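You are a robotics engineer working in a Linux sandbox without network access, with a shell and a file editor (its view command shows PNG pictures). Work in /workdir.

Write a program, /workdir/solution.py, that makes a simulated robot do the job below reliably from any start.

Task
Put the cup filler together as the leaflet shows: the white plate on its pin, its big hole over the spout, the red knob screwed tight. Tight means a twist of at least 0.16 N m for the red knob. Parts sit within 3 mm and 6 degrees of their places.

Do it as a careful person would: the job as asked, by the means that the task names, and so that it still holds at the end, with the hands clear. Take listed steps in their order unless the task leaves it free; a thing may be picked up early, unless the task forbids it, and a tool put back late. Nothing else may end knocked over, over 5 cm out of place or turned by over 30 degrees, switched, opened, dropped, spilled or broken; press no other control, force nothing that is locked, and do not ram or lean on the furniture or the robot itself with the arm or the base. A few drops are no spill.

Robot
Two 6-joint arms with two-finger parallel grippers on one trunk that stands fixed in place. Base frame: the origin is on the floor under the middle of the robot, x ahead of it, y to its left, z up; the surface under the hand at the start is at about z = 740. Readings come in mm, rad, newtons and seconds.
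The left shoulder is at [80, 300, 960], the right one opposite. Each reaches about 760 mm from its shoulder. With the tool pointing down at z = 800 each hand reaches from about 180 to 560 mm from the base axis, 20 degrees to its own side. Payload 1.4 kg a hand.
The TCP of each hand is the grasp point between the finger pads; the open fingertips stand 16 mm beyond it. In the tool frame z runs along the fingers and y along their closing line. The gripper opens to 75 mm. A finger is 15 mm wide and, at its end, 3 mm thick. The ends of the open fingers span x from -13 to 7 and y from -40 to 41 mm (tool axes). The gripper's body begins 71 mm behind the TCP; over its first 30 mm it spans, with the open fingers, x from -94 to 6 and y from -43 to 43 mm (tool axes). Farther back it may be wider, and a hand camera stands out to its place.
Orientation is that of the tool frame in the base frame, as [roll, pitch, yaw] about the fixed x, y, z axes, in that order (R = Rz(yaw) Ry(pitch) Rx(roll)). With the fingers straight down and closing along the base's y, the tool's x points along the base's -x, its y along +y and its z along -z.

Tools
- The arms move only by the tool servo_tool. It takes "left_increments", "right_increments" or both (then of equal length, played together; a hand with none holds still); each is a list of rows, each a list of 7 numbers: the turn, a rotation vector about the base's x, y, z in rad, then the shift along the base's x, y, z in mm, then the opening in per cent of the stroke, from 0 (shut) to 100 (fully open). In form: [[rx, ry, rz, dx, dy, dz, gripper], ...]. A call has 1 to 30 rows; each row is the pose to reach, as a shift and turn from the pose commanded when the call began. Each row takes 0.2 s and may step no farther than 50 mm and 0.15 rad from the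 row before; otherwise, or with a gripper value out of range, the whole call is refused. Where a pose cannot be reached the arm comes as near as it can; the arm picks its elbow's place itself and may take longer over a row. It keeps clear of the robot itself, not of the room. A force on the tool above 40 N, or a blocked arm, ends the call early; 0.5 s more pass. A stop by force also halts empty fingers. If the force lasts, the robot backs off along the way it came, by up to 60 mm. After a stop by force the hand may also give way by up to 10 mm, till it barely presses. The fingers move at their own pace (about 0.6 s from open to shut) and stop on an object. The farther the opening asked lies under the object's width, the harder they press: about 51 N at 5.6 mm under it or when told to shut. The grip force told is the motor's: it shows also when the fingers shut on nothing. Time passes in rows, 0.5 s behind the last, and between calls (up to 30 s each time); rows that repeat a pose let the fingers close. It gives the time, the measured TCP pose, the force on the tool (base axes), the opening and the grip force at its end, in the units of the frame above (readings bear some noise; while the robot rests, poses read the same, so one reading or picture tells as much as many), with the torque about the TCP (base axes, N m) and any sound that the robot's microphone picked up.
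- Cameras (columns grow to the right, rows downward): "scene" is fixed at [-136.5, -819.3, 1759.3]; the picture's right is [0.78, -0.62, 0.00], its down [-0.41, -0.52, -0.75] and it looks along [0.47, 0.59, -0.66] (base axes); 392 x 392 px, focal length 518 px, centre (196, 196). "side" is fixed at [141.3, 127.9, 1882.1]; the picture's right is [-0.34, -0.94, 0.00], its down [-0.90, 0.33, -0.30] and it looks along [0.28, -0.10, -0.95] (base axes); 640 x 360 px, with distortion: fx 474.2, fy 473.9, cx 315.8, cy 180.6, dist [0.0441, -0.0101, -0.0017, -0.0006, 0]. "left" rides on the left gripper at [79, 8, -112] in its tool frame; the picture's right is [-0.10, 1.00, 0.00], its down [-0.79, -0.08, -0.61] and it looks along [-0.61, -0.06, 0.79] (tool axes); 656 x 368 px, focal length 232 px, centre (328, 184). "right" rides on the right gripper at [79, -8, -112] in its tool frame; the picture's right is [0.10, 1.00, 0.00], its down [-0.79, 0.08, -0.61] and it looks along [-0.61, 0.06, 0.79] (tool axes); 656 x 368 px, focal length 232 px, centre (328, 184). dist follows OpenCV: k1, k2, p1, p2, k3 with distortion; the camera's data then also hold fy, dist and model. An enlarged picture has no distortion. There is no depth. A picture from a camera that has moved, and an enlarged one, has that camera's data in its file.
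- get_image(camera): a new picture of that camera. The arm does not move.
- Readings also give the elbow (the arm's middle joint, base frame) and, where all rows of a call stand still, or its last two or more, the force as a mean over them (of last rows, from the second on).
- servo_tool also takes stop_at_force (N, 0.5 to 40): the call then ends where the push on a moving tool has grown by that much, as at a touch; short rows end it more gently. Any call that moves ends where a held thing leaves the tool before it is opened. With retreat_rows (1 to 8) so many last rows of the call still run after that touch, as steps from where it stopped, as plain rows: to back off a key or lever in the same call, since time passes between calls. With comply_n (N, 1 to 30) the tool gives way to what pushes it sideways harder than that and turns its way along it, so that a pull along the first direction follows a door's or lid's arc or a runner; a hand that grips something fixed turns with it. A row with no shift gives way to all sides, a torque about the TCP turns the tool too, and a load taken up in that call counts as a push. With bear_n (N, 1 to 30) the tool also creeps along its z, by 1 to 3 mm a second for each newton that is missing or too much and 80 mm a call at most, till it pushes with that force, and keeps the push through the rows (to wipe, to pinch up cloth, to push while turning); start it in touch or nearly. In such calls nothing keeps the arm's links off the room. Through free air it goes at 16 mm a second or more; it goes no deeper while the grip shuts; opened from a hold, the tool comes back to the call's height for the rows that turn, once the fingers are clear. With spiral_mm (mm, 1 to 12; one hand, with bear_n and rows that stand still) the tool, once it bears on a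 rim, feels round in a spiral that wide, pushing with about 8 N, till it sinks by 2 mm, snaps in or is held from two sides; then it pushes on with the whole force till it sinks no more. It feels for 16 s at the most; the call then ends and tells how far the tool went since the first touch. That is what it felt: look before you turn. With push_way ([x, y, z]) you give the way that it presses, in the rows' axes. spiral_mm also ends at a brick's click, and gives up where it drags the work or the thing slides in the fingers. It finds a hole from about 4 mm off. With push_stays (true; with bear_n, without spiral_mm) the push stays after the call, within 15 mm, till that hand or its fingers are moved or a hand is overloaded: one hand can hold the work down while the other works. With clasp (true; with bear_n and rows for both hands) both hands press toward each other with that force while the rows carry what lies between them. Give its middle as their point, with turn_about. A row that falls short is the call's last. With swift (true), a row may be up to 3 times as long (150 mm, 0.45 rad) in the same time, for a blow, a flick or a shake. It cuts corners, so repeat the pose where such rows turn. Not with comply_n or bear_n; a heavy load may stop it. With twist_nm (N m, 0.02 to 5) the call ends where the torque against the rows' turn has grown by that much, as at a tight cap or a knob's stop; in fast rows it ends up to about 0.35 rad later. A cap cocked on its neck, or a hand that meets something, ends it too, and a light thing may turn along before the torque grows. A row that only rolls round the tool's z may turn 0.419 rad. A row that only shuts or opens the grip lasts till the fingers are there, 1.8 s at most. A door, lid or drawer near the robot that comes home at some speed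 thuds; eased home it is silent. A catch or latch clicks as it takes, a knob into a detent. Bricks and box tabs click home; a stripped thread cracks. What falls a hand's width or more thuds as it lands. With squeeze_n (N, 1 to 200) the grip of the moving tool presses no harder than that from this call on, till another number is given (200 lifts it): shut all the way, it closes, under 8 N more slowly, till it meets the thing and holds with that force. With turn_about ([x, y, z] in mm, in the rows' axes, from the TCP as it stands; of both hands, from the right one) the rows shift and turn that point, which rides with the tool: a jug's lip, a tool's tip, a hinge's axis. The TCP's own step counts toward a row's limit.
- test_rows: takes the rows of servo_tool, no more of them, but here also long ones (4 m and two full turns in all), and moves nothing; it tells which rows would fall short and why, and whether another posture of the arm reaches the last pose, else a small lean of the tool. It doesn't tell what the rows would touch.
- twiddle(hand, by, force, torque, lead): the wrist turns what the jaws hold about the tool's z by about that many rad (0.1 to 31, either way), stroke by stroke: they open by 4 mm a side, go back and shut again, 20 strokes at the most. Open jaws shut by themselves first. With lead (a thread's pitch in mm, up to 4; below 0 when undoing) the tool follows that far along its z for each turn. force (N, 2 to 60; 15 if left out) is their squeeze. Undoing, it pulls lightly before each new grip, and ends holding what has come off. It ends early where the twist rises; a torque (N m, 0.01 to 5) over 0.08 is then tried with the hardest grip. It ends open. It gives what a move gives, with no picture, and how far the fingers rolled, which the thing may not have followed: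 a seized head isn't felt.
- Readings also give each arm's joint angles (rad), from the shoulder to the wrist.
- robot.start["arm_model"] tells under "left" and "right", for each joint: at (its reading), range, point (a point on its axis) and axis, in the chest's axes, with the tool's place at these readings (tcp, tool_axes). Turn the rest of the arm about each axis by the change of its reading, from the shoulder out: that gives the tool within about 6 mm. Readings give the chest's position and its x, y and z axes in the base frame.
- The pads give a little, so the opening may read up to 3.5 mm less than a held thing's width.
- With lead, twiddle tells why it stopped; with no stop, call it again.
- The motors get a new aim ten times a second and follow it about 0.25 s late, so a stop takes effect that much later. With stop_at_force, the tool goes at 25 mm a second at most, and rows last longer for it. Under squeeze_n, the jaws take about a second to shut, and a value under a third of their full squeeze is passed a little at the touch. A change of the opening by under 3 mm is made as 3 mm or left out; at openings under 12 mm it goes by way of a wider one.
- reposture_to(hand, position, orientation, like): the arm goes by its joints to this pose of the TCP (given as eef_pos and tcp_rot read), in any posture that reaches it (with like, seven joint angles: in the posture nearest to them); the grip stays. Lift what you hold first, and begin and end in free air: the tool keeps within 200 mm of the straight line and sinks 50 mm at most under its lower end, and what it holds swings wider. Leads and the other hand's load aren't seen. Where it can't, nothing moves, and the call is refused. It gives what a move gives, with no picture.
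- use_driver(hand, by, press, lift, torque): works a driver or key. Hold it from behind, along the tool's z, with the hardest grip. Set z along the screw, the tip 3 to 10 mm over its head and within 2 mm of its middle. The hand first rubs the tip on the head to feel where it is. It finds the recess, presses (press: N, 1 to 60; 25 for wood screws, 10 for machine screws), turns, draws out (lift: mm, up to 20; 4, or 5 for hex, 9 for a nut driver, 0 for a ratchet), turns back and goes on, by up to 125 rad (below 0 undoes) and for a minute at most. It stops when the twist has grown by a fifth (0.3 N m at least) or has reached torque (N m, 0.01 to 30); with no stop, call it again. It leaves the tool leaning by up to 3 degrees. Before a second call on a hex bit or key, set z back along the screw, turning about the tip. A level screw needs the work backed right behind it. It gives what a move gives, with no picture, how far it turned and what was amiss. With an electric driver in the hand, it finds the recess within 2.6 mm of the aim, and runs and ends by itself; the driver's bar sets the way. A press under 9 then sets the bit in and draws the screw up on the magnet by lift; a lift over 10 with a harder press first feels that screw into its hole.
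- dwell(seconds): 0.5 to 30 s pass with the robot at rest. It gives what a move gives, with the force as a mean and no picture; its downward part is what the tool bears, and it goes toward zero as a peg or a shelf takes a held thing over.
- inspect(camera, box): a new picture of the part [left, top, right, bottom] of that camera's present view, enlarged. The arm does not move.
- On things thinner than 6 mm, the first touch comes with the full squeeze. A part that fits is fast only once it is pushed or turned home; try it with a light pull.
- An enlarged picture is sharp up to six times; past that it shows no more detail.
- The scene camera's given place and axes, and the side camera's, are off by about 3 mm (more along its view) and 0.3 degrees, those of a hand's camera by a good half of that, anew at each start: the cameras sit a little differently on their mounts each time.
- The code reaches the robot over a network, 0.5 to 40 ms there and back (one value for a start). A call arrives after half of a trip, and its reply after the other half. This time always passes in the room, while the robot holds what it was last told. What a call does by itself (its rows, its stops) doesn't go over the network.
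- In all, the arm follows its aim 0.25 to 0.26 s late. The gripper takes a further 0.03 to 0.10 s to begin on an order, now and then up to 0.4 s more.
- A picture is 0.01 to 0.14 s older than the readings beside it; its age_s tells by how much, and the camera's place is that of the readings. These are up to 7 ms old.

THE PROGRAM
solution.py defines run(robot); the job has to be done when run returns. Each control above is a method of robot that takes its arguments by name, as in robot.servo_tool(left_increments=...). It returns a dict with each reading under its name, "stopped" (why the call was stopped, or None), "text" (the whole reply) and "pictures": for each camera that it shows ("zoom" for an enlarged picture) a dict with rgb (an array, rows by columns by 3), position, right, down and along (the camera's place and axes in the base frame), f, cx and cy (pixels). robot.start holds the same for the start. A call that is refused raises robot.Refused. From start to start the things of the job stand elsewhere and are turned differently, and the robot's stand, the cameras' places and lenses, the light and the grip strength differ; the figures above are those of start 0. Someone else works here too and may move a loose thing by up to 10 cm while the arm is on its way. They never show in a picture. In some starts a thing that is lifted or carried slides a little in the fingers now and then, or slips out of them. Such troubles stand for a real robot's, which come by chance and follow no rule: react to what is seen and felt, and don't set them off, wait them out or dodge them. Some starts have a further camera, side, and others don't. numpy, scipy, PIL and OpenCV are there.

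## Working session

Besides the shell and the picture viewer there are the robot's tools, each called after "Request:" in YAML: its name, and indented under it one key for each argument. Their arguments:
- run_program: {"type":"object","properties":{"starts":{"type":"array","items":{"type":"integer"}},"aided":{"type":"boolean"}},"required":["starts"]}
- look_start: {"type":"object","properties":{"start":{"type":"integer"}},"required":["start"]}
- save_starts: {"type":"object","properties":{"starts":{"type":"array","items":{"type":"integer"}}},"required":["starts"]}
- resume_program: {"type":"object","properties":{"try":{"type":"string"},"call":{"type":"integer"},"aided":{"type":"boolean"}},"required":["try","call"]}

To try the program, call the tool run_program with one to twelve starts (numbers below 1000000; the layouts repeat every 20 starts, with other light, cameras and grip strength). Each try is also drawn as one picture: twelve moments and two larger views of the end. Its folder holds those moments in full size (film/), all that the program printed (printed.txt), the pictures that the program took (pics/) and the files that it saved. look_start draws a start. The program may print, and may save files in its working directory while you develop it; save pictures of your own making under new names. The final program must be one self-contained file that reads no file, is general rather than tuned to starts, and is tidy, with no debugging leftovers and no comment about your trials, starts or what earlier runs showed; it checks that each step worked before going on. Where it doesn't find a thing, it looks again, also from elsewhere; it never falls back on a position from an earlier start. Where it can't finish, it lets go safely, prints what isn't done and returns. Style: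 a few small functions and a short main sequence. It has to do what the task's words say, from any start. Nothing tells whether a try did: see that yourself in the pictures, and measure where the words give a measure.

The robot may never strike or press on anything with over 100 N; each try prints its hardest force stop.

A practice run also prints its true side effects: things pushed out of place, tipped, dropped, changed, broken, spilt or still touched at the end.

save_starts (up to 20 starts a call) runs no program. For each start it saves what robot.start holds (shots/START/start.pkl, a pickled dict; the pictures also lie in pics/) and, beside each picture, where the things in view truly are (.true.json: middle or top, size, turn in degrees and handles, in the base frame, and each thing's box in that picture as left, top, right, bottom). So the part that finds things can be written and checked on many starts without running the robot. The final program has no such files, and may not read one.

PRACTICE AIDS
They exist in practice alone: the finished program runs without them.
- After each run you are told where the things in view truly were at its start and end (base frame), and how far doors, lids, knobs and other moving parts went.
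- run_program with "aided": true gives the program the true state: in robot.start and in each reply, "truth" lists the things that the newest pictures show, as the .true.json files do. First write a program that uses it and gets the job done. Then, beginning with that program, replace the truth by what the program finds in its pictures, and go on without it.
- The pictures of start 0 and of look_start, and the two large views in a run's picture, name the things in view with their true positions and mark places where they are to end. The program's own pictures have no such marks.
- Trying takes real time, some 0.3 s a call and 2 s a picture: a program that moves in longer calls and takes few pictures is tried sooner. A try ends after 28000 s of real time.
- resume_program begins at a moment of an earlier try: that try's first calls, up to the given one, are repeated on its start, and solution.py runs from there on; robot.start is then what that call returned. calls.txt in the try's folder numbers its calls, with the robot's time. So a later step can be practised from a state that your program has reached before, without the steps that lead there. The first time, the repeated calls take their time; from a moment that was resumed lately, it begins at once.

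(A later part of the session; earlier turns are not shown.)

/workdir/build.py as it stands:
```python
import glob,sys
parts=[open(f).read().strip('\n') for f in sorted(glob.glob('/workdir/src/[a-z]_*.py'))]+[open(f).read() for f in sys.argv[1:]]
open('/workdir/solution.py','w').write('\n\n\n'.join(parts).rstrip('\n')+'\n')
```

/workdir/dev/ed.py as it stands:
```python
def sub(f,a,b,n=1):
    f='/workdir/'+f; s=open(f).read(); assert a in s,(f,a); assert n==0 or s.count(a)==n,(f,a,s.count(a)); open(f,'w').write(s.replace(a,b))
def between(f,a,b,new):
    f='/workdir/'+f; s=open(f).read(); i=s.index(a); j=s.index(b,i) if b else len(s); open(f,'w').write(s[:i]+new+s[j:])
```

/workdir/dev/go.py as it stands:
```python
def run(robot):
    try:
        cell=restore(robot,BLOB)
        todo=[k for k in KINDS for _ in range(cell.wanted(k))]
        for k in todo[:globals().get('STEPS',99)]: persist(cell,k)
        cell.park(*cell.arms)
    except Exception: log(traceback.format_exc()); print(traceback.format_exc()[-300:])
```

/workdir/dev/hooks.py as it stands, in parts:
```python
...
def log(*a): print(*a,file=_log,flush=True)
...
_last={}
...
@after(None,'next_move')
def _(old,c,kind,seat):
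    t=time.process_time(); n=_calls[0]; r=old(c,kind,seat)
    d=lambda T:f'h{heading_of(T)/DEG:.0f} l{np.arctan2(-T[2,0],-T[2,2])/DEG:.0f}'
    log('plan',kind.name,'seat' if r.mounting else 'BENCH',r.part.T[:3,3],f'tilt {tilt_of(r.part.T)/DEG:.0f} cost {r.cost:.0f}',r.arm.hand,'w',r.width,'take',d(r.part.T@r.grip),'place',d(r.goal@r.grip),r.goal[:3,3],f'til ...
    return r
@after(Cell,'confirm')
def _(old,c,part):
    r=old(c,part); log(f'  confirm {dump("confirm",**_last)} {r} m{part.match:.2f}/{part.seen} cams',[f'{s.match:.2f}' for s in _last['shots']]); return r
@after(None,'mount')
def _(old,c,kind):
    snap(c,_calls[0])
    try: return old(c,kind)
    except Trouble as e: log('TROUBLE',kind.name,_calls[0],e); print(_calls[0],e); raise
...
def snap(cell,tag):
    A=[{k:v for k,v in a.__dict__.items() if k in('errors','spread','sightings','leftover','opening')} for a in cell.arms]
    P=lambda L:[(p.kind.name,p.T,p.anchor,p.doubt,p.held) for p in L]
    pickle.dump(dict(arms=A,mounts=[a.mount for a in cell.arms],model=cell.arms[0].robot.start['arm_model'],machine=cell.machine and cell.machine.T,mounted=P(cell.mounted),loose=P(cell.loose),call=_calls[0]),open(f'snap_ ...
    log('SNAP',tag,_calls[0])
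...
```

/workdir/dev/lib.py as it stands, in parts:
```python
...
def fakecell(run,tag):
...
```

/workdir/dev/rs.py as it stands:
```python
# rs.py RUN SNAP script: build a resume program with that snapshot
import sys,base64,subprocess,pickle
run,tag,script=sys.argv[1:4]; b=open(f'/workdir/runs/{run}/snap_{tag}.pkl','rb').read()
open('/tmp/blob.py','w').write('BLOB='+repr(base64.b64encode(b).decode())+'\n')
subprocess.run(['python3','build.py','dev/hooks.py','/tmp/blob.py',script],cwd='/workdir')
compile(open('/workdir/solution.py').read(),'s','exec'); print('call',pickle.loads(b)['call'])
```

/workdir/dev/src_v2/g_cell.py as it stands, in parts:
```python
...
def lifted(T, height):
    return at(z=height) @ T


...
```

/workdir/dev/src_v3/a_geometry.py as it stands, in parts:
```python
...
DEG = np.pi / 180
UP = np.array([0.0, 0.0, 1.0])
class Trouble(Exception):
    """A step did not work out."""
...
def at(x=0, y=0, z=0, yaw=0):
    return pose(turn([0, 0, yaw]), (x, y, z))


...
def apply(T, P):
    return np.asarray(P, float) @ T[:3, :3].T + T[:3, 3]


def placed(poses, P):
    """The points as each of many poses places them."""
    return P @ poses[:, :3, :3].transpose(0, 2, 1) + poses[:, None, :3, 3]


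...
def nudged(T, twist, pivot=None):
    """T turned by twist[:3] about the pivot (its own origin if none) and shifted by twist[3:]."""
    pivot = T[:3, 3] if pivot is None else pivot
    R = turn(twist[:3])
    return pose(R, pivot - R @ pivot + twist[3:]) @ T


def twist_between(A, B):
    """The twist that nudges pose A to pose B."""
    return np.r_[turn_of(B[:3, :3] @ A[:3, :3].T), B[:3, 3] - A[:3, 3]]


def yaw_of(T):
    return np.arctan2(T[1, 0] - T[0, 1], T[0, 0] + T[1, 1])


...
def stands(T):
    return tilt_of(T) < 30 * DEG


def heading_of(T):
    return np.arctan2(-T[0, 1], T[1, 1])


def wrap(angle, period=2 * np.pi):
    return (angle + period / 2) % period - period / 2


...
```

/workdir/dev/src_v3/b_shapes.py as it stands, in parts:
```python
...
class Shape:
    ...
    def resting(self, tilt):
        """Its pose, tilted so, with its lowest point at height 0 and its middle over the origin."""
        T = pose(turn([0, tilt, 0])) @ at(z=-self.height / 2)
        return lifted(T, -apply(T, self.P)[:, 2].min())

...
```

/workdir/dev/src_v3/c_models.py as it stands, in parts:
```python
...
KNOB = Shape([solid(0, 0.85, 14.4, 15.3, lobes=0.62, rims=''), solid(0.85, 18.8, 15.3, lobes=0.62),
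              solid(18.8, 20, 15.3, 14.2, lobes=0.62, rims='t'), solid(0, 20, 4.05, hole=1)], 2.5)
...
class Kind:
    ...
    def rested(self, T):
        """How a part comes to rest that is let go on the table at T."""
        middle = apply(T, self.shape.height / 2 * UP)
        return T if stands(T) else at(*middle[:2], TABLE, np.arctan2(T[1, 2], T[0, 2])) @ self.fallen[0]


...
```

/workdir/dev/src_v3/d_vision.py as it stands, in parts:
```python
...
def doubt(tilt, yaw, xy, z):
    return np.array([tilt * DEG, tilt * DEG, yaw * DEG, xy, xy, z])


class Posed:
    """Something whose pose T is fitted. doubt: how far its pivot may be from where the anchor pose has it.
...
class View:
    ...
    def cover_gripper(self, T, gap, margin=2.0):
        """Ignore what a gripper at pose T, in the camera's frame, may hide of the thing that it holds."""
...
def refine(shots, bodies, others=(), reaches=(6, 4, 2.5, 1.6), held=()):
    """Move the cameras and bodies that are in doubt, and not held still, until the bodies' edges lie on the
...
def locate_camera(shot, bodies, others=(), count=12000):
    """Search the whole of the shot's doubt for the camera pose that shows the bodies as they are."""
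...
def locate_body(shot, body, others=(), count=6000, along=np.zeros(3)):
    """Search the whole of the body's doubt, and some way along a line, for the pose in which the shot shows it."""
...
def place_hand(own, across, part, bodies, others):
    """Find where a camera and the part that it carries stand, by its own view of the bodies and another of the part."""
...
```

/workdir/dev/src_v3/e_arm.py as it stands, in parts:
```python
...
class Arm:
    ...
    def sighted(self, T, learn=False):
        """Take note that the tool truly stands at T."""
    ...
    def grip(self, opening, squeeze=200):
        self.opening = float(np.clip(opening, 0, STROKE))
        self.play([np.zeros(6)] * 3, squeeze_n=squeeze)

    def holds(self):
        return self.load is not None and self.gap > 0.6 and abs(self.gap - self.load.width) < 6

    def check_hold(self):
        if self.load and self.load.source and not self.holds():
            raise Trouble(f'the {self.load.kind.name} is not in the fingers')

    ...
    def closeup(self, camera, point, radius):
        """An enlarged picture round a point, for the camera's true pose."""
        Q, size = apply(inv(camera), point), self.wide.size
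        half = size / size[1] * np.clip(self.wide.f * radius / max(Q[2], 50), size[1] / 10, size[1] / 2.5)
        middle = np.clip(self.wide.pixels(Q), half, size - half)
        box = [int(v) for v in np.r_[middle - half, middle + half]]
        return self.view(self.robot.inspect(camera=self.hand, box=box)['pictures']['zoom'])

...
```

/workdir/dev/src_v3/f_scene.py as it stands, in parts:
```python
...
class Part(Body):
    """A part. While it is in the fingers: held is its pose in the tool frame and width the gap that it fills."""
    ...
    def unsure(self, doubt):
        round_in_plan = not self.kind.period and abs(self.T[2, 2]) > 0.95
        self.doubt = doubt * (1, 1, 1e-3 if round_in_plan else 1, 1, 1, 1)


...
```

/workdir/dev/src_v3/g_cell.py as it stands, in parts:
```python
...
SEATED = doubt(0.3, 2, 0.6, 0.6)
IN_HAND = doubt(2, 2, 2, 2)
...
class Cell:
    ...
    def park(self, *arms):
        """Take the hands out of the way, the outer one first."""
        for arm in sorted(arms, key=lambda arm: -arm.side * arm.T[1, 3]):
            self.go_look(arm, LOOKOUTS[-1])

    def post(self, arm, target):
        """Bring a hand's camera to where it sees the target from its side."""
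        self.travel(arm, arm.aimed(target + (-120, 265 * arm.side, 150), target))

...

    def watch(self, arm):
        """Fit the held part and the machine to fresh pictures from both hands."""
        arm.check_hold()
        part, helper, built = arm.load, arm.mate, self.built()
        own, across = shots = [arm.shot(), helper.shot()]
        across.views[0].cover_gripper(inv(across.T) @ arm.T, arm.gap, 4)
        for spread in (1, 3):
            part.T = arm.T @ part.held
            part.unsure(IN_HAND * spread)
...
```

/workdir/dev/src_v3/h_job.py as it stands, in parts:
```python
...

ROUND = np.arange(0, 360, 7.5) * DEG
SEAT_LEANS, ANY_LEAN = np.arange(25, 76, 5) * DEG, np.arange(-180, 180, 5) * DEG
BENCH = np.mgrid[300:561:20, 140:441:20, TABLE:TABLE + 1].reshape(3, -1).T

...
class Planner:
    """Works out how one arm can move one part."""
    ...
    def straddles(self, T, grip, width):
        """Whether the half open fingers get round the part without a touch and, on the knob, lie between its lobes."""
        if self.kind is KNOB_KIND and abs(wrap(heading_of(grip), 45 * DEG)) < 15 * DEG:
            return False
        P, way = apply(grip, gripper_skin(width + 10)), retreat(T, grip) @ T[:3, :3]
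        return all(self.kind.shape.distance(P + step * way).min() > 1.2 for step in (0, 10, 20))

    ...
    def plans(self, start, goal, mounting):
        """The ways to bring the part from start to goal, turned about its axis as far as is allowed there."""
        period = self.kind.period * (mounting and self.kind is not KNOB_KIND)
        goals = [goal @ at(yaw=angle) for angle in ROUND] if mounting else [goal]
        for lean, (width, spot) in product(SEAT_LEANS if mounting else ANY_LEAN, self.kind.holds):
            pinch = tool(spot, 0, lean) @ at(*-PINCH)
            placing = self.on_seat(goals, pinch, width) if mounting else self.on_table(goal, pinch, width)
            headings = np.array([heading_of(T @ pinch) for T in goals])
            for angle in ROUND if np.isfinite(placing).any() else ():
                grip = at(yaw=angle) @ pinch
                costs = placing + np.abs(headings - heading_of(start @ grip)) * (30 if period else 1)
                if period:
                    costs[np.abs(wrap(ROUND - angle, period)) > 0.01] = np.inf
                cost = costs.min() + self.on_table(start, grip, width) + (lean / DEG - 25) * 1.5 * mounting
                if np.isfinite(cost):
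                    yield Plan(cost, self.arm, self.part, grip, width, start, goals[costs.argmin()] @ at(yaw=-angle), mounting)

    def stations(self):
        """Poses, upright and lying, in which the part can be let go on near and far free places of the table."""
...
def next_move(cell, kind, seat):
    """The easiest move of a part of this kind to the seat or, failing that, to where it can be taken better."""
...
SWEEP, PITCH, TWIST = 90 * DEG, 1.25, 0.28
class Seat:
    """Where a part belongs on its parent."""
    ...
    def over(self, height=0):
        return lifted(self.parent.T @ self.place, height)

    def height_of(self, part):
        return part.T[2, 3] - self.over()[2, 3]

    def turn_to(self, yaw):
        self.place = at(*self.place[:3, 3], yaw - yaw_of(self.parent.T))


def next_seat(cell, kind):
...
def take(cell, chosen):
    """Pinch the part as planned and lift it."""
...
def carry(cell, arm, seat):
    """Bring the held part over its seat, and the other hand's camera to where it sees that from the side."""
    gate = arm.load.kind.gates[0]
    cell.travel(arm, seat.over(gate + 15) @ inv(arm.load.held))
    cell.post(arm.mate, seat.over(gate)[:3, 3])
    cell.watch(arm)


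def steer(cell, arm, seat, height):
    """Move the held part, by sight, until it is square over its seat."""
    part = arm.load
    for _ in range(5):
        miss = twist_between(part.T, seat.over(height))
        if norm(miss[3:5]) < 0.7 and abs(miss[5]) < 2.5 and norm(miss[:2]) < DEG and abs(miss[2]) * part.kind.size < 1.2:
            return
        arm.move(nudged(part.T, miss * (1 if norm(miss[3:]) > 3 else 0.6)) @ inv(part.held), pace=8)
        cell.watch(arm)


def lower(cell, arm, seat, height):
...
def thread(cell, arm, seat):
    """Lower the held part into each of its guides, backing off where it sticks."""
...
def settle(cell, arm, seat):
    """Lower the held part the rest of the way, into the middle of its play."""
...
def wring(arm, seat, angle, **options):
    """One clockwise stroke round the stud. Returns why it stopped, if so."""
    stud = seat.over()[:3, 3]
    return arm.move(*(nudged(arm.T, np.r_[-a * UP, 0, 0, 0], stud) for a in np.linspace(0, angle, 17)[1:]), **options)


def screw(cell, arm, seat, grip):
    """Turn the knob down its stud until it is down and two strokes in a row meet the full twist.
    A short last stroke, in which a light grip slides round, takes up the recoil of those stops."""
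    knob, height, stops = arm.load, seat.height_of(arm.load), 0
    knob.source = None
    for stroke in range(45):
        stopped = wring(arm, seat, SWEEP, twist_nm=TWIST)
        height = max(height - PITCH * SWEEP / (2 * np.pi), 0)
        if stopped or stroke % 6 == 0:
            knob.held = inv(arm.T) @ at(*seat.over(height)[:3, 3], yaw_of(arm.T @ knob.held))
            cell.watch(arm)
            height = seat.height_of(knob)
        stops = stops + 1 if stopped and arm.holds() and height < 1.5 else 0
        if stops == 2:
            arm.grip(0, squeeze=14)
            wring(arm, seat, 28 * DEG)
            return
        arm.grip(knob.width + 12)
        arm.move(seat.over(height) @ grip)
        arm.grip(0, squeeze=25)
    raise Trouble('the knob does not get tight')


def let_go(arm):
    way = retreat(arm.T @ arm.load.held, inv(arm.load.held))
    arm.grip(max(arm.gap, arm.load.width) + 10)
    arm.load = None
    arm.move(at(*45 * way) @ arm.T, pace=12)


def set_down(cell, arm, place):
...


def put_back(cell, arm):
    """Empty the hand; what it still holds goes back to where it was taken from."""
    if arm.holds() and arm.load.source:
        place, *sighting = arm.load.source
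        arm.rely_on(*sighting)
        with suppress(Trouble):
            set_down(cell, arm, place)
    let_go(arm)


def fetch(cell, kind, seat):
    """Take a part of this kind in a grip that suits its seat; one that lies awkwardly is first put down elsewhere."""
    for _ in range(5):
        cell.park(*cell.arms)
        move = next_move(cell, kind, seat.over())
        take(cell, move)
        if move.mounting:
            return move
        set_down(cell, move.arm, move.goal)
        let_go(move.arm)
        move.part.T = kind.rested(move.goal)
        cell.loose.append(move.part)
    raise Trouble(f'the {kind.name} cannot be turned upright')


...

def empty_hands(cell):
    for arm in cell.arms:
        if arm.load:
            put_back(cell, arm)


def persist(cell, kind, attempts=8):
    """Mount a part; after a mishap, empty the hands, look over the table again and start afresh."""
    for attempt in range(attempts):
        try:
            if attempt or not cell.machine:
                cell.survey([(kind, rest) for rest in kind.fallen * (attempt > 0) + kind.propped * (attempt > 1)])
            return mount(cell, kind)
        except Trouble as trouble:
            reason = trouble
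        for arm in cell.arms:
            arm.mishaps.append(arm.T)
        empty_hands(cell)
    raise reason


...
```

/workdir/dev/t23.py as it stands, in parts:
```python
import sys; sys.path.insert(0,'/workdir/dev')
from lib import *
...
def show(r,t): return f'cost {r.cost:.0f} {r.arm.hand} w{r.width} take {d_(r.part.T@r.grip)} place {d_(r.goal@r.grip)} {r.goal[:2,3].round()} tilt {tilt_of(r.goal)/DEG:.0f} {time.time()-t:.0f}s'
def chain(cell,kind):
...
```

```bash
cd /workdir && cat > /tmp/e.py <<'E'
import sys; sys.path.insert(0,'/workdir/dev')
from ed import *
between('src/g_cell.py','    def watch(self, arm):',None,'''    def frame_load(self, arm):
        """Shots of the held part from both hands, each with a close-up; cameras and part are roughly placed."""
        part, built = arm.load, self.built()
        own, across = shots = [arm.shot(), arm.mate.shot()]
        across.views[0].cover_gripper(inv(across.T) @ arm.T, arm.gap, 4)
        for spread in (1, 3):
            part.T = arm.T @ part.held
            part.unsure(IN_HAND * spread)
            if locate_body(own, part, built, 3000 * spread ** 2) > 0.5:
                break
        part.unsure(IN_HAND)
        locate_camera(across, built, [part, *self.loose], 3000)
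        place_hand(own, across, part, built, self.loose)
        for hand, shot in zip((arm, arm.mate), shots):
            shot.views.append(hand.closeup(shot.T, apply(part.T, (0, 0, 5)), 0.5 * part.kind.size + 35))
        across.views[1].cover_gripper(inv(across.T) @ own.T @ inv(arm.mount), arm.gap)
        return shots

    def fit_load(self, shots, part):
        """Fit everything at once, with the part carried by the first camera. Returns the match and their poses."""
        part.carrier = shots[0]
        refine(shots, self.built() + [part], self.loose, (7, 4, 2.5, 1.6, 1.2))
        part.carrier = None
        return part.match, part.T, shots[0].T

    def watch(self, arm):
        """See where the hand and its part stand at the machine, whether or not the part has slid in the fingers."""
        arm.check_hold()
        part = arm.load
        own, across = shots = self.frame_load(arm)
        fits = [self.fit_load(shots, part)]
        part.T = own.T @ inv(arm.mount) @ part.held
        fits.append(self.fit_load(shots, part))
        if max(fit[0] for fit in fits) < 0.68:
            locate_body(across, part, self.built(), 2000)
            fits.append(self.fit_load(shots, part))
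        part.match, part.T, own.T = max(fits, key=lambda fit: fit[0])
        if part.match < 0.33:
            raise Trouble(f'the {part.kind.name} is not seen in the fingers')
        for hand, shot in zip((arm, arm.mate), shots):
            hand.sighted(shot.T @ inv(hand.mount), learn=shot.match > 0.55 and shot.seen > 400)
        part.held = inv(arm.T) @ part.T

    def confirm(self, kind, seat):
        """Whether both hands' cameras, as they stand, show such a part on the seat; if so it counts as mounted."""
        shots, part, built = [arm.shot() for arm in self.arms], Part(kind, seat), self.built()
        for arm, shot in zip(self.arms, shots):
            shot.views[0].cover_gripper(inv(shot.T) @ arm.mate.T, arm.mate.gap, 4)
            locate_camera(shot, built + [part], self.loose, 3000)
            shot.views.append(arm.closeup(shot.T, part.pivot, 0.5 * kind.size + 35))
        part.unsure(doubt(1, 12, 1, 1.5))
        locate_body(shots[0], part, built, 2000)
        refine(shots, built + [part], self.loose, (4, 2.5, 1.6), held=built)
        miss = twist_between(seat, part.T)
        if part.match < 0.4 or norm(miss[3:]) > 3 or norm(miss[:2]) > 5 * DEG:
            return False
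        part.T = part.anchor = seat
        part.unsure(SEATED)
        self.mounted.append(part)
        return True

    def finds_seated(self, kind, seat):
        """The same after both cameras have gone to where they see the seat well."""
        for arm in self.arms:
            self.post(arm, apply(seat, kind.shape.height / 2 * UP))
        return self.confirm(kind, seat)
''')
f='src/h_job.py'
sub(f,'''        arm.move(nudged(part.T, miss * (1 if norm(miss[3:]) > 3 else 0.6)) @ inv(part.held), pace=8)
''','''        arm.move(nudged(part.T, miss * (1 if norm(miss[3:]) > 3 else 0.6)) @ inv(part.held), pace=8)
        if norm(arm.force) > 20:
            raise Trouble(f'something is in the way of the {part.kind.name}')
''')
sub(f,'''    part = arm.load
    seat.parent = Posed(seat.parent.T if seat.parent.anchor is None else seat.parent.anchor)
''','''    part, parent = arm.load, seat.parent
    seat = Seat(Posed(parent.T if parent.anchor is None else parent.anchor), seat.place)
''')
between(f,'def screw(','def let_go','''def screw(cell, arm, seat, grip):
    """Turn the knob down its stud until it is down and two strokes in a row meet the full twist; returns whether
    they do. A short last stroke, in which a light grip slides round, takes up the recoil of those stops."""
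    knob, height, stops = arm.load, seat.height_of(arm.load), 0
    knob.source = None
    for stroke in range(45):
        stopped = wring(arm, seat, SWEEP, twist_nm=TWIST)
        height = max(height - PITCH * SWEEP / (2 * np.pi), 0)
        if stopped or stroke % 6 == 0:
            knob.held = inv(arm.T) @ at(*seat.over(height)[:3, 3], yaw_of(arm.T @ knob.held))
            cell.watch(arm)
            height = seat.height_of(knob)
        stops = stops + 1 if stopped and arm.holds() and height < 1.5 else 0
        if stops == 2:
            arm.grip(0, squeeze=14)
            wring(arm, seat, 28 * DEG)
            seat.turn_to(yaw_of(knob.T))
            return True
        arm.grip(knob.width + 12)
        arm.move(seat.over(height) @ grip)
        arm.grip(0, squeeze=25)
    return False


''')
between(f,'def fetch(','def empty_hands','''def leave(cell, arm, place):
    """Put the held part down on the table, to be taken again."""
    part = arm.load
    set_down(cell, arm, place)
    let_go(arm)
    part.T = part.kind.rested(place)
    cell.loose.append(part)


def fetch(cell, kind, seat):
    """Take a part of this kind in a grip that suits its seat; one that lies awkwardly is first put down elsewhere."""
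    for _ in range(5):
        cell.park(*cell.arms)
        move = next_move(cell, kind, seat.over())
        take(cell, move)
        if move.mounting:
            return move
        leave(cell, move.arm, move.goal)
    raise Trouble(f'the {kind.name} cannot be turned upright')


def take_off(cell, move):
    """A knob that spins freely is upside down, which does not show. Put it back on the table, known as such."""
    arm, knob = move.arm, move.part
    knob.held = inv(move.grip)
    if arm.move(lifted(arm.T, 20), stop_at_force=8):
        raise Trouble('the knob is stuck on its stud')
    leave(cell, arm, Planner(cell, arm, knob).stations()[0] @ at(yaw=-heading_of(move.grip)))
    knob.T = knob.T @ KNOB.resting(np.pi)


def mount(cell, kind, turned_over=False):
    """Take one part of this kind to its seat and see that it is there."""
    seat = next_seat(cell, kind)
    move = fetch(cell, kind, seat)
    arm = move.arm
    seat.turn_to(yaw_of(move.goal))
    carry(cell, arm, seat)
    thread(cell, arm, seat)
    if kind is not KNOB_KIND:
        settle(cell, arm, seat)
    elif not screw(cell, arm, seat, move.grip):
        if turned_over:
            raise Trouble('the knob does not get tight')
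        take_off(cell, move)
        return mount(cell, kind, turned_over=True)
    let_go(arm)
    if not (cell.confirm(kind, seat.over()) or cell.finds_seated(kind, seat.over())):
        raise Trouble(f'the {kind.name} has not stayed on its seat')


''')
sub(f,'''            return mount(cell, kind)
        except''','''            if attempt and kind is not KNOB_KIND and cell.finds_seated(kind, next_seat(cell, kind).over()):
                return
            return mount(cell, kind)
        except''')
sub('dev/hooks.py','''def _(old,c,part):
    r=old(c,part); log(''','''def _(old,c,kind,seat):
    r=old(c,kind,seat); part=_last['bodies'][-1]; log(''')
sub('dev/hooks.py','''def _(old,c,kind):
    snap(c,_calls[0])
    try: return old(c,kind)''','''def _(old,c,kind,**k):
    snap(c,_calls[0])
    try: return old(c,kind,**k)''')
E
python3 /tmp/e.py && cat dev/t23.py | head -30; ls runs/027_start121/snap*
```

```text
import sys; sys.path.insert(0,'/workdir/dev')
from lib import *
d_=lambda T:f'h{heading_of(T)/DEG:.0f} l{np.arctan2(-T[2,0],-T[2,2])/DEG:.0f}'
def show(r,t): return f'cost {r.cost:.0f} {r.arm.hand} w{r.width} take {d_(r.part.T@r.grip)} place {d_(r.goal@r.grip)} {r.goal[:2,3].round()} tilt {tilt_of(r.goal)/DEG:.0f} {time.time()-t:.0f}s'
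def chain(cell,kind):
    seat=next_seat(cell,kind)
    for _ in range(5):
        t=time.time()
        try: r=next_move(cell,kind,seat.over())
        except Trouble: print('    NONE',f'{time.time()-t:.0f}s'); return
        print('    SEAT' if r.mounting else '    bench',show(r,t)); r.part.T=kind.rested(r.goal)
        if r.mounting: return
if __name__=='__main__':
  for f in ['120/s88','122/s509','124/s634','126/s748','127/s437','127/s557','128/s88','129/s334','133/s506'][int(sys.argv[1])::2]:
    d,shots,cell=load_survey('/workdir/runs/022_start'+f.replace('/','/survey_')+'.pkl'); kind=next(k for k in KINDS if cell.wanted(k))
    cell.sort_out([p for s in shots for p in cell.spot(s,[(kind,r) for r in kind.fallen])])
    odd=[p for p in cell.loose if p.kind is kind and (not stands(p.T) or kind.count==1)]
    cell.loose=[p for p in cell.loose if p.kind is not kind]+odd
    print(f,kind.name,[(p.pivot.round(),p.T[:3,2]) for p in odd]); chain(cell,kind); sys.stdout.flush()
runs/027_start121/snap_136.pkl
runs/027_start121/snap_212.pkl
runs/027_start121/snap_24.pkl
runs/027_start121/snap_253.pkl
runs/027_start121/snap_304.pkl
runs/027_start121/snap_355.pkl
runs/027_start121/snap_396.pkl
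runs/027_start121/snap_438.pkl
runs/027_start121/snap_70.pkl
runs/027_start121/snap_731.pkl
runs/027_start121/snap_782.pkl
runs/027_start121/snap_833.pkl
runs/027_start121/snap_884.pkl
runs/027_start121/snap_935.pkl
runs/027_start121/snap_986.pkl
runs/027_start121/snap_s437.pkl
runs/027_start121/snap_s730.pkl
runs/027_start121/snap_s781.pkl
runs/027_start121/snap_s832.pkl
runs/027_start121/snap_s883.pkl
runs/027_start121/snap_s934.pkl
runs/027_start121/snap_s985.pkl
```

```bash
cd /workdir && export OMP_NUM_THREADS=1 OPENBLAS_NUM_THREADS=1 && cat > /tmp/e.py <<'E'
import sys; sys.path.insert(0,'/workdir/dev')
from ed import *
sub('src/h_job.py',"leave(cell, arm, Planner(cell, arm, knob).stations()[0] @ at(yaw=-heading_of(move.grip)))","leave(cell, arm, move.start)")
E
python3 /tmp/e.py; cat > dev/t31.py <<'E'
from t23 import *
for run,tag in (('027_start121',438),('027_start121',396),('023_start116',None),('023_start114',None)):
    if tag is None: tag=sorted(int(f.split('_')[-1][:-4]) for f in glob.glob(f'/workdir/runs/{run}/snap_[0-9]*'))[-3]
    cell=fakecell(run,tag); k=[p for p in cell.loose if p.kind is KNOB_KIND][0]; k.T=k.T@KNOB.resting(np.pi); print(run,k.T[:3,3]); chain(cell,KNOB_KIND)
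E
cd dev && python3 t31.py
```

```text
027_start121 [344.3 148.5 760. ]
    NONE 4s
027_start121 [323.7  302.68 760.01]
    NONE 4s
023_start116 [425.48 302.99 760.  ]
    NONE 3s
023_start114 [403.88 315.63 760.  ]
    NONE 4s
```

```bash
cd /workdir && export OMP_NUM_THREADS=1 OPENBLAS_NUM_THREADS=1 && cat > /tmp/e.py <<'E'
import sys; sys.path.insert(0,'/workdir/dev')
from ed import *
f='src/h_job.py'
sub(f,'''        """Whether the half open fingers get round the part without a touch and, on the knob, lie between its lobes."""
        if self.kind is KNOB_KIND and abs(wrap(heading_of(grip), 45 * DEG)) < 15 * DEG:
            return False
''','''        """Whether the half open fingers get round the part without a touch."""
''')
sub(f,'''            for angle in ROUND if np.isfinite(placing).any() else ():
''','''            for angle in angles if np.isfinite(placing).any() else ():
''')
sub(f,'''        goals = [goal @ at(yaw=angle) for angle in ROUND] if mounting else [goal]
''','''        goals = [goal @ at(yaw=angle) for angle in ROUND] if mounting else [goal]
        angles = BETWEEN_LOBES if self.kind is KNOB_KIND and stands(start) else ROUND
''')
sub(f,'''ROUND = np.arange(0, 360, 7.5) * DEG
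''','''ROUND = np.arange(0, 360, 7.5) * DEG
BETWEEN_LOBES = ROUND[np.cos(8 * ROUND) < 0]
''')
E
python3 /tmp/e.py; cd dev && python3 t31.py
```

```text
027_start121 [344.3 148.5 760. ]
    bench cost 282 left w30 take h47 l-30 place h-0 l45 [310. 280.] tilt 105 17s
    SEAT cost 93 left w30 take h-0 l-15 place h29 l75 [520.  59.] tilt 0 2s
027_start121 [323.7  302.68 760.01]
    bench cost 282 left w30 take h-70 l-30 place h0 l45 [310. 280.] tilt 105 15s
    SEAT cost 93 left w30 take h-0 l-15 place h29 l75 [520.  59.] tilt 0 2s
023_start116 [425.48 302.99 760.  ]
    bench cost 276 left w30 take h-63 l-30 place h0 l45 [450. 300.] tilt 105 19s
    SEAT cost 137 left w30 take h-0 l-15 place h32 l75 [548.  33.] tilt 0 2s
023_start114 [403.88 315.63 760.  ]
    bench cost 336 left w30 take h-76 l-35 place h0 l40 [310. 280.] tilt 105 20s
    SEAT cost 90 left w30 take h-0 l-20 place h30 l70 [534.  39.] tilt 0 2s
```

```bash
cd /workdir && python3 dev/rs.py 027_start121 438 dev/go.py && sed -i 's/^BLOB=/STEPS=1\nBLOB=/' solution.py
```

```text
call 438
```

Request:
resume_program:
  try: "027_start121"
  call: 438

```text
start 121: the program ran to its end; ended at 2152 s after 820 calls; force stops 0; side effects: none; picture: runs/028_start121/film.png
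truly, at the start (base frame, mm): orange spout middle [415.0, 204.0, 768.0], turned -60.0 degrees; white slide plate middle [592.0, 246.0, 751.0], turned -102.0 degrees; cup wheel middle [611.0, -173.0, 751.0], turned -79.0 degrees; blue dosing cup middle [397.0, -33.0, 758.0], turned -79.0 degrees; blue dosing cup middle [370.0, -204.0, 758.0], turned -110.0 degrees; blue dosing cup middle [477.0, -214.0, 758.0], turned -80.0 degrees; blue dosing cup middle [552.0, -330.0, 758.0], turned -75.0 degrees; black bridge middle [459.0, 454.0, 752.0], turned 24.0 degrees; steel hopper middle [702.0, -365.0, 786.0], turned -88.0 degrees; red knob middle [326.0, 279.0, 750.0], turned -107.0 degrees; blue clamp frame middle [555.0, -540.0, 758.0], turned -90.0 degrees; thumb nut middle [455.0, -580.0, 746.0], turned -90.0 degrees; frame rest middle [555.0, -540.0, 748.0], turned -90.0 degrees
truly, at the end (base frame, mm): orange spout middle [482.0, 41.0, 814.0], turned -61.0 degrees; white slide plate middle [531.0, 40.0, 856.0], turned -90.0 degrees; cup wheel middle [530.0, 40.0, 878.0], turned -91.0 degrees; blue dosing cup middle [578.0, 39.0, 870.0], turned -83.0 degrees; blue dosing cup middle [530.0, -7.0, 870.0], turned -106.0 degrees; blue dosing cup middle [530.0, 89.0, 870.0], turned -83.0 degrees; blue dosing cup middle [483.0, 40.0, 870.0], turned -79.0 degrees; black bridge middle [459.0, 454.0, 752.0], turned 24.0 degrees; steel hopper middle [702.0, -365.0, 786.0], turned -88.0 degrees; red knob middle [530.0, 40.0, 899.0], turned -158.0 degrees; thumb nut middle [455.0, -580.0, 746.0], turned -90.0 degrees; blue clamp frame middle [555.0, -540.0, 758.0], turned -90.0 degrees; frame rest middle [555.0, -540.0, 748.0], turned -90.0 degrees
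256 the left arm was stopped on its way
```

```bash
cd /workdir && grep -v "twist_nm\|squeeze_n" runs/028_start121/log.txt | sed -E 's/ +/ /g; s/ \| arm w.*//' | grep -v "^ #.* n[0-9] by" | cut -c1-210 | awk 'NR>8' | grep -v "^ #[0-9]* [lr] n1[0-9].*gap 75\|relook" | tail -75
```

```text
 #472 l n17 by w[ 4. -4. 89.8] d[-4. -4.3 3.5] at [515. 59. 911.] lag [-0.2 1.3 1.2] F[-2.4, 2.4, -0.9] M[-0.01, 0.01, 0.01] gap 42.1 el 1.07 
 #476 l n17 by w[ 4.2 -4.2 89.9] d[-3.2 -4.2 1.9] at [516. 59. 910.] lag [0.9 1.1 0.4] F[-2.4, 2.5, -0.4] M[0.0, 0.03, -0.03] gap 42.1 el 1.07 
 #480 l n17 by w[ 4. -3.7 90. ] d[-4.9 -3.2 1.8] at [515. 59. 910.] lag [-0.3 1.1 0.5] F[-2.3, 1.9, -0.7] M[-0.07, -0.01, -0.03] gap 42.1 el 1.08 
 #484 l n17 by w[ 4.2 -4. 89.7] d[-4.4 -3.8 2.8] at [515. 58. 909.] lag [-0.3 0.4 0. ] F[-3.5, 2.9, -1.1] M[0.02, 0.01, -0.02] gap 42.1 el 1.07 
 watch v030 m0.74/238 cams ['0.87', '0.81'] OFF w[-0.6 -1.2 15. ] d[-0. 0.5 1.3]
 #492 l n17 by w[ 4. -3.4 89.9] d[-4.8 -4. 3.9] at [515. 60. 911.] lag [-0.6 1.9 -0.1] F[-1.5, 1.2, -0.8] M[-0.02, 0.0, -0.04] gap 42.1 el 1.08 
 #496 l n17 by w[ 4.4 -4.3 90. ] d[-4.2 -3.7 2.2] at [515. 59. 910.] lag [-0.3 1.1 0. ] F[-3.2, 1.8, -1.3] M[-0.03, 0.0, -0.03] gap 42.1 el 1.06 
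 #500 l n17 by w[ 3.9 -4.4 89.9] d[-3.6 -4.4 3.5] at [516. 58. 911.] lag [0.9 0.3 1.2] F[-2.1, 2.3, -1.2] M[-0.02, -0.01, -0.02] gap 42.1 el 1.06 
 #504 l n17 by w[ 4.1 -3.9 89.8] d[-4.7 -3.3 0.8] at [516. 58. 909.] lag [ 0.4 0.3 -0.6] F[-2.9, 1.8, -0.5] M[0.0, 0.02, -0.01] gap 42.1 el 1.07 
 #508 l n17 by w[ 3.8 -4. 90.3] d[-4.3 -3.9 2.7] at [516. 59. 909.] lag [ 0.3 1.2 -0.7] F[-2.3, 1.8, -0.9] M[-0.01, -0.01, -0.02] gap 42.1 el 1.07 
 #512 l n17 by w[ 4.3 -4.2 89.5] d[-4.7 -2.8 1.9] at [516. 58. 909.] lag [ 0. 0.5 -0.7] F[-1.1, 1.4, -0.3] M[0.0, 0.01, -0.05] gap 42.1 el 1.08 
 watch v031 m0.76/222 cams ['0.87', '0.85'] OFF w[-0.1 -0.7 15.5] d[-0.1 0.6 1. ]
 #520 l n17 by w[ 3.7 -3.9 90.2] d[-4.4 -3.6 4.1] at [516. 59. 910.] lag [ 0.3 0.6 -0.2] F[-2.9, 2.0, -1.5] M[0.0, 0.0, -0.02] gap 42.1 el 1.08 
 #524 l n17 by w[ 4.3 -3.9 90.1] d[-3.8 -4.3 3.5] at [515. 59. 911.] lag [-0.2 0.8 0.8] F[-2.6, 2.7, -0.1] M[-0.02, 0.03, 0.0] gap 42.1 el 1.06 
 #528 l n17 by w[ 4.3 -4.1 89.8] d[-3.7 -4.7 1.1] at [516. 59. 909.] lag [ 0.2 0.8 -0.7] F[-1.9, 2.4, 0.0] M[-0.03, -0.03, -0.02] gap 42.1 el 1.07 
 #531 l n18 by w[ -0.8 0.8 -22.7] d[-172.2 91.7 -148.1] at [346. 155. 783.] lag [0.3 1.3 2.2] F[0.1, -1.4, -1.9] M[-0.01, 0.0, 0.05] gap 29.2 el 2.49 
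SNAP 534 534
 #535 l n13 by w[ 5.4 30.8 -9.7] d[-53.5 133.3 185.3] at [299. 290. 984.] lag [ 0.1 -0.5 1.4] F[-1.7, -0.4, -1.0] M[0.02, -0.01, 0.04] gap 40.2 el 1.84 
 #536 r n19 by w[-26.3 25.8 -43.3] d[-140.9 -211.1 -44.1] at [ 300. -290. 983.] lag [1.3 0.4 1. ] F[-0.8, 0.1, 0.3] M[0.01, -0.01, 0.03] gap 55.1 el 1.81 
plan knob BENCH [350.6 153.3 760. ] tilt 180 cost 233 left w 30 take h51 l-30 place h-0 l45 [450.3 320. 760. ] tilt 105 23.9s 33 tests
 #570 l n18 by w[-8.3 39.1 67.9] d[ 77.7 -113.6 -171.9] at [373. 182. 807.] lag [-0.6 0.7 -0.3] F[-0.8, 0.0, 1.2] M[0.03, 0.03, -0.01] gap 49.1 el 1.51 
 #585 l n22 by w[ 43.1 -58.2 -64. ] d[ 88.8 149.6 -25.6] at [453. 323. 785.] lag [ 0.7 -0.2 1.5] F[0.1, -0.5, 1.5] M[0.0, 0.04, 0.05] gap 28.9 el 2.34 
 #589 l n13 by w[ 4.5 34.4 -19.2] d[-124.2 -28.9 200. ] at [299. 292. 984.] lag [-0.3 1.3 0.9] F[0.5, 0.0, 0.5] M[0.0, 0.03, 0.0] gap 39.7 el 1.84 
plan knob BENCH [450. 320. 755.7] tilt 90 cost 95 left w 30 take h-0 l-0 place h-0 l-0 [310. 280. 755.7] tilt 90 15.0s 8 tests
 #599 l n13 by w[ 2. 9.5 19.1] d[ 162.9 26.3 -158.3] at [461. 319. 823.] lag [-2.2 -1.1 -0.3] F[-0.7, 0.6, 0.9] M[0.01, 0.03, 0.01] gap 48.9 el 1.24 
 #613 l n12 by w[0. 4.6 0.1] d[-131.5 -41. -35.6] at [325. 282. 787.] lag [-0.4 0.2 0.9] F[1.4, -1.0, -1.0] M[0.02, 0.0, 0.01] gap 28.6 el 2.06 
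 #618 l n12 by w[ -3.1 -9.3 -20.1] d[-24.9 12.6 170.5] at [301. 291. 983.] lag [ 1.5 0.7 -0.1] F[1.4, -0.1, 0.8] M[0.02, 0.03, -0.01] gap 39.7 el 1.83 
plan knob seat [310. 280. 755.7] tilt 90 cost 95 left w 30 take h-0 l-15 place h-1 l75 [520.2 59.1 888.9] tilt 0 2.2s 1 tests
 #620 l n10 by w[ 5. 24. 18.7] d[ 41. -13.4 -154.1] at [341. 280. 823.] lag [-0.7 0.5 1.3] F[-2.2, 0.4, 0.2] M[0.01, 0.0, 0.01] gap 48.6 el 1.65 
 #635 l n26 by w[ -4.5 -87.4 -9.7] d[ 192.1 -214. 90.8] at [509. 58. 934.] lag [-1.4 -0.9 1.4] F[0.2, -0.3, -0.5] M[-0.01, 0.05, 0.05] gap 29.4 el 1.95 
 #636 r n19 by w[ 26. -26.1 43.7] d[141.2 210.5 44.2] at [ 449. -81. 1026.] lag [ 0.6 -2. -0.3] F[-2.0, -0.8, -0.7] M[-0.02, 0.01, 0.03] gap 55.1 el 1.38 
 watch v044 m0.71/153 cams ['0.85', '0.86'] OFF w[ 0.3 3.6 -6.7] d[ 1.5 -0.9 29.5]
 watch v045 m0.81/78 cams ['0.78', '0.87'] OFF w[ 0. 0.5 -1.6] d[ 0.9 1.8 16.5]
 watch v046 m0.81/75 cams ['0.73', '0.86'] OFF w[-0.1 0.1 -0.8] d[ 1.6 1.6 17.1]
 watch v047 m0.83/70 cams ['0.75', '0.87'] OFF w[ 0.2 -0.2 0.2] d[ 0.8 1.2 16.2]
 watch v048 m0.83/68 cams ['0.76', '0.87'] OFF w[0.1 0.4 0.2] d[-0.7 -0.5 15.6]
 watch v049 m0.80/68 cams ['0.75', '0.87'] OFF w[0. 0.6 0.6] d[-0.6 -0.4 15.7]
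 watch v050 m0.85/71 cams ['0.79', '0.87'] OFF w[-0.4 -0.4 0.1] d[ 0.2 -1. 12.1]
 watch v051 m0.84/68 cams ['0.78', '0.86'] OFF w[ 0.2 0. -0.4] d[-0.3 -0.9 12.1]
 watch v052 m0.85/69 cams ['0.76', '0.87'] OFF w[ 0.2 -0. -0.1] d[-0.1 0. 16.9]
 watch v053 m0.84/78 cams ['0.79', '0.86'] OFF w[ 0.1 -0.1 0.2] d[-0.1 0.3 9.9]
 watch v054 m0.69/84 cams ['0.79', '0.85'] OFF w[0.8 0.1 2.3] d[-0.5 -0.9 8.2]
 #692 l n16 by w[ 7.8 0.8 82.3] d[-12.3 -7.1 0.5] at [512. 58. 915.] lag [ 1.4 -1.1 1.7] F[-2.3, 1.7, 1.3] M[-0.01, 0.0, -0.01] gap 41.9 el 1.97 
 #696 l n17 by w[ 4.8 -3.7 90. ] d[-10.2 -4. -3.3] at [510. 58. 914.] lag [-0.6 -1.7 0.8] F[-0.7, 0.8, 0.5] M[-0.01, -0.02, 0.01] gap 42.4 el 1.98 
 #700 l n17 by w[ 4.7 -2.9 90.6] d[-10.1 -5.2 -2.3] at [511. 59. 914.] lag [-0.1 -0.9 1. ] F[-1.3, 1.4, 1.8] M[0.02, 0.0, 0.01] gap 42.1 el 1.98 
 #704 l n17 by w[ 4.4 -3.6 90.5] d[-8.9 -6.1 -1.1] at [510. 60. 914.] lag [-0.7 0.4 1.6] F[-1.8, 0.9, 1.3] M[0.02, 0.03, -0.03] gap 42.1 el 1.99 
 #708 l n17 by w[ 4.9 -3.2 90.6] d[-10.8 -5. -4.2] at [512. 59. 912.] lag [ 0.8 -0.1 0.1] F[2.7, -1.3, -1.0] M[0.05, 0.01, -0.05] gap 42.1 el 1.98 
 #712 l n17 by w[ 4.3 -3.3 90.3] d[-10.3 -3.6 -0.7] at [511. 59. 913.] lag [-0.4 -0.4 1.7] F[-2.0, 1.8, 1.0] M[0.01, 0.0, -0.01] gap 42.1 el 1.98 
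 watch v055 m0.84/127 cams ['0.77', '0.87'] OFF w[-0.6 -0.6 -2.6] d[-0.1 -0.7 5.9]
 #720 l n17 by w[ 4.8 -2.9 90.7] d[-10.8 -5.1 -4.1] at [510. 59. 912.] lag [-1. -0.3 0.7] F[-1.7, 1.4, 1.0] M[0.02, 0.0, -0.01] gap 42.1 el 1.98 
 #724 l n17 by w[ 4.9 -3.2 90.4] d[-10.7 -4.7 -2.2] at [511. 58. 911.] lag [-0.1 -1.1 0.4] F[-1.7, 2.3, -0.1] M[-0.01, -0.03, -0.01] gap 42.1 el 1.98 
 #728 l n17 by w[ 4.7 -3.3 90.3] d[-9.9 -5.4 -2.5] at [510. 60. 910.] lag [-1. 0.6 -0.3] F[-1.4, 0.7, -0.1] M[-0.03, 0.01, -0.01] gap 42.1 el 1.98 
 #732 l n17 by w[ 4.5 -3.1 90.3] d[-11.1 -5.9 -0.6] at [511. 59. 913.] lag [-0.3 -0.7 2.9] F[-2.1, 1.2, 0.8] M[-0.02, 0.0, -0.01] gap 42.1 el 1.98 
 #736 l n17 by w[ 4.5 -3.2 90.7] d[-10.3 -5.2 -3.4] at [510. 59. 910.] lag [-0.9 -0.4 0.2] F[-0.7, 1.1, 1.4] M[0.0, 0.0, -0.01] gap 42.1 el 1.99 
 #740 l n17 by w[ 4.9 -3.2 90.3] d[-10. -6.6 -2.6] at [511. 58. 910.] lag [-0.1 -1. 1.2] F[-2.0, 1.8, 0.1] M[0.01, 0.01, -0.06] gap 42.1 el 1.98 
 watch v056 m0.80/115 cams ['0.78', '0.87'] OFF w[-0.1 -0.1 0.5] d[0.4 0.7 3.3]
 #748 l n17 by w[ 4.5 -3. 90.3] d[-11.1 -4.2 -3.4] at [510. 60. 909.] lag [-0.5 0.4 0.8] F[-1.2, 1.5, 0.7] M[-0.03, -0.01, -0.03] gap 42.1 el 1.99 
 #752 l n17 by w[ 5. -3.2 90.6] d[-10.4 -6.5 -0.5] at [511. 58. 910.] lag [-0.1 -0.8 2.2] F[-1.7, 1.9, 0.8] M[0.03, -0.03, -0.01] gap 42.1 el 1.98 
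 #756 l n17 by w[ 4.7 -3.5 90.3] d[-10.7 -5.3 -2.9] at [510. 59. 909.] lag [-0.7 -0.2 1.5] F[-1.5, 0.9, -1.1] M[-0.04, -0.01, -0.04] gap 42.1 el 1.98 
 #760 l n17 by w[ 4.3 -3.3 90.5] d[-10.8 -6.3 -3.7] at [510. 59. 908.] lag [-0.8 -0.4 0.5] F[-0.9, 0.2, 0.8] M[0.0, 0.0, -0.04] gap 41.9 el 2.00 
 #764 l n17 by w[ 4.6 -2.7 90.4] d[-10.5 -5.4 -2.5] at [509. 59. 907.] lag [-1.9 -0.3 0.1] F[-2.1, 2.2, 0.5] M[0.02, 0.01, 0.0] gap 42.1 el 1.99 
 #768 l n17 by w[ 4.8 -3.5 90.4] d[-10.8 -6.6 -2.4] at [510. 59. 907.] lag [-0.7 -0.5 0.2] F[-1.0, 1.9, 1.5] M[0.02, -0.03, -0.01] gap 42.1 el 2.00 
 watch v057 m0.75/76 cams ['0.78', '0.87'] OFF w[-0.2 0.2 1.3] d[-0.5 -1. 2.2]
 #776 l n17 by w[ 5. -2.9 90.5] d[-10.8 -4.9 -1. ] at [510. 59. 908.] lag [-0.7 -0.2 1.2] F[-0.9, 0.7, -0.6] M[-0.02, -0.02, -0.02] gap 42.1 el 1.99 
 #780 l n17 by w[ 4.2 -3.2 90.7] d[-10.1 -6.7 -2.6] at [510. 58. 908.] lag [-1. -1.1 1.3] F[-1.0, 1.4, 0.5] M[-0.01, 0.02, -0.01] gap 42.1 el 1.99 
 #784 l n17 by w[ 5.1 -3. 90.2] d[-10.4 -5.8 -2.6] at [510. 59. 907.] lag [-0.7 -0.1 0.4] F[-1.1, 1.3, 0.1] M[0.0, 0.01, 0.0] gap 42.1 el 1.99 
 #788 l n17 by w[ 4.1 -3.2 90.3] d[-10.2 -6.3 -2. ] at [510. 59. 907.] lag [-1.2 -0.7 0.8] F[-1.3, -1.0, 0.8] M[-0.02, -0.02, 0.0] gap 42.1 el 2.00 
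 #792 l n17 by w[ 5.1 -3. 90.8] d[-10.4 -6.4 -2.5] at [509. 59. 907.] lag [-2.2 -0.1 1.5] F[-1.0, 0.7, 0.7] M[-0.01, 0.01, -0.01] gap 42.1 el 1.99 
 #796 l n17 by w[ 4.5 -3.1 90.2] d[-10. -5.7 -2.9] at [509. 60. 907.] lag [-1.8 0.4 1.2] F[-1.9, 1.0, -0.1] M[0.0, -0.01, 0.0] gap 42.1 el 2.00 
 watch v058 m0.79/51 cams ['0.78', '0.85'] OFF w[-0.9 -0. -3.3] d[ 0.5 0.7 -0.3]
 watch v059 m0.80/25 cams ['0.79', '0.85'] OFF w[ 0.3 -0.2 -1. ] d[ 0.4 0.8 -0.3]
 #812 l n18 by w[ -1.8 1.2 -27.9] d[ 3. 2.2 -2.9] at [515. 64. 906.] lag [0.5 0.9 0.1] F[-0.4, 0.4, 0.3] M[0.05, -0.12, 0.16] gap 31.3 el 2.12 
 confirm v060 True m0.78/352 cams ['0.74', '0.85']
 #819 r n19 by w[-25.8 25.8 -43.2] d[-142.2 -208.6 -43.6] at [ 299. -290. 982.] lag [ 0.1 0.1 -0.2] F[1.9, 0.3, 0.7] M[-0.01, 0.02, -0.02] gap 55.1 el 1.82 
 #820 l n22 by w[27.3 60.2 8. ] d[-230. 223.9 46.8] at [299. 291. 983.] lag [-0.6 0.4 -0. ] F[1.1, -0.9, 0.3] M[-0.01, -0.01, -0.01] gap 41.3 el 1.84 
```

```bash
cd /workdir && grep -n -B7 -A6 "^TROUBLE" runs/028_start121/log.txt | sed -E 's/ +/ /g; s/ \| arm w.*//' | cut -c1-330
```

```text
207- #250 l n3 by w[0. 0. 0.] d[0. 0. 0.] at [515. 58. 910.] lag [ 0.7 -1.1 -0.3] F[-0.7, 1.6, 0.0] M[-0.02, 0.01, -0.01] gap 29.2 el 1.06 {'squeeze_n': 25} 
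208- #251 l n18 by w[ -4. 4. -89.9] d[ 4.7 4.8 -2.6] at [520. 63. 911.] lag [ 0.7 -0.6 1.3] F[-3.2, 0.3, -0.6] M[0.01, 0.02, 0.01] gap 29.2 el 1.00 {'twist_nm': 0.28} 
209- #252 l n3 by w[0. 0. 0.] d[0. 0. 0.] at [520. 64. 910.] lag [-0.2 0.5 -1. ] F[-2.2, 0.8, -0.6] M[-0.03, 0.01, 0.02] gap 42.1 el 1.00 
210- #253 l n17 by w[ 4.2 -3.9 89.8] d[-5.1 -5.1 2.8] at [515. 60. 910.] lag [-0.6 1.7 -0.6] F[-3.0, 2.4, -0.4] M[-0.01, -0.03, -0.02] gap 42.1 el 1.07 
211- #254 l n3 by w[0. 0. 0.] d[0. 0. 0.] at [516. 59. 909.] lag [ 0.8 -0.6 -0.4] F[2.8, -2.3, 0.7] M[0.03, 0.06, -0.01] gap 29.2 el 1.07 {'squeeze_n': 25} 
212- #255 l n3 by w[-0. 0. -0.] d[ 0.1 0.1 20. ] at [514. 60. 927.] lag [-1.5 0.5 -1.9] F[-0.2, -0.2, -0.9] M[0.0, 0.03, -0.01] gap 29.2 el 0.99 {'stop_at_force': 8} 
213- #256 l n19 by w[ 0.7 -1.1 3.6] d[-176.5 85. -145.7] at [340. 146. 783.] lag [ 0.8 -1.4 2.7] F[1.7, -0.5, -1.6] M[-0.07, 0.01, -0.02] gap 9.7 el 2.31 stopped in row 19 (left hand): the held thing left the tool; the commanded pose is now the measured one 
214:TROUBLE knob 256 the left arm was stopped on its way
215- #257 l n3 by w[0. 0. 0.] d[0. 0. 0.] at [340. 146. 783.] lag [ 0. 0. -0.1] F[0.0, -0.2, -1.4] M[-0.04, -0.01, -0.01] gap 39.7 el 2.31 
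216- #258 l n6 by w[-0. -0. 0.] d[ 0.3 0.4 44.7] at [339. 147. 827.] lag [-1.1 1.8 -1.4] F[0.3, -0.5, -0.8] M[-0.02, -0.03, 0.03] gap 39.7 el 2.26 
217- #259 l n12 by w[ -1.4 9.9 -44.3] d[-60.1 37.7 198.4] at [ 281. 183. 1030.] lag [ 1.6 -2.2 0.6] F[0.1, 0.2, -0.7] M[0.01, 0.02, 0.01] gap 39.7 el 1.95 
218- #261 l n11 by w[ 8.3 22.6 7.4] d[ 12.1 103.8 -39.4] at [297. 290. 984.] lag [-2.1 -0.5 0.8] F[1.3, -2.0, 1.0] M[0.01, 0.01, -0.01] gap 39.7 el 1.83 
219- #262 r n16 by w[-10. 7.9 -38.3] d[-162.1 -108.8 -0.6] at [ 281. -183. 1030.] lag [1.2 1.3 1.5] F[1.1, -0.8, 1.4] M[0.01, -0.01, 0.04] gap 55.1 el 1.99 
220- #264 r n11 by w[-10.2 21.6 -7.7] d[ 21.1 -102.9 -45.8] at [ 297. -291. 982.] lag [-1.5 -0.6 -0.6] F[0.0, 0.3, -0.2] M[0.05, 0.03, -0.01] gap 55.1 el 1.81 
```

```bash
cd /workdir && cat > /tmp/e.py <<'E'
import sys; sys.path.insert(0,'/workdir/dev')
from ed import *
f='src/h_job.py'
sub(f,'''        raise Trouble('the knob is stuck on its stud')
''','''        raise Trouble('the knob is stuck on its stud')
    arm.grip(0)
''')
sub(f,'''            cell.watch(arm)
            height = seat.height_of(knob)
''','''            with suppress(Trouble):
                cell.watch(arm)
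                height = seat.height_of(knob)
''')
E
python3 /tmp/e.py; python3 build.py dev/hooks.py
```

```text
(no output)
```

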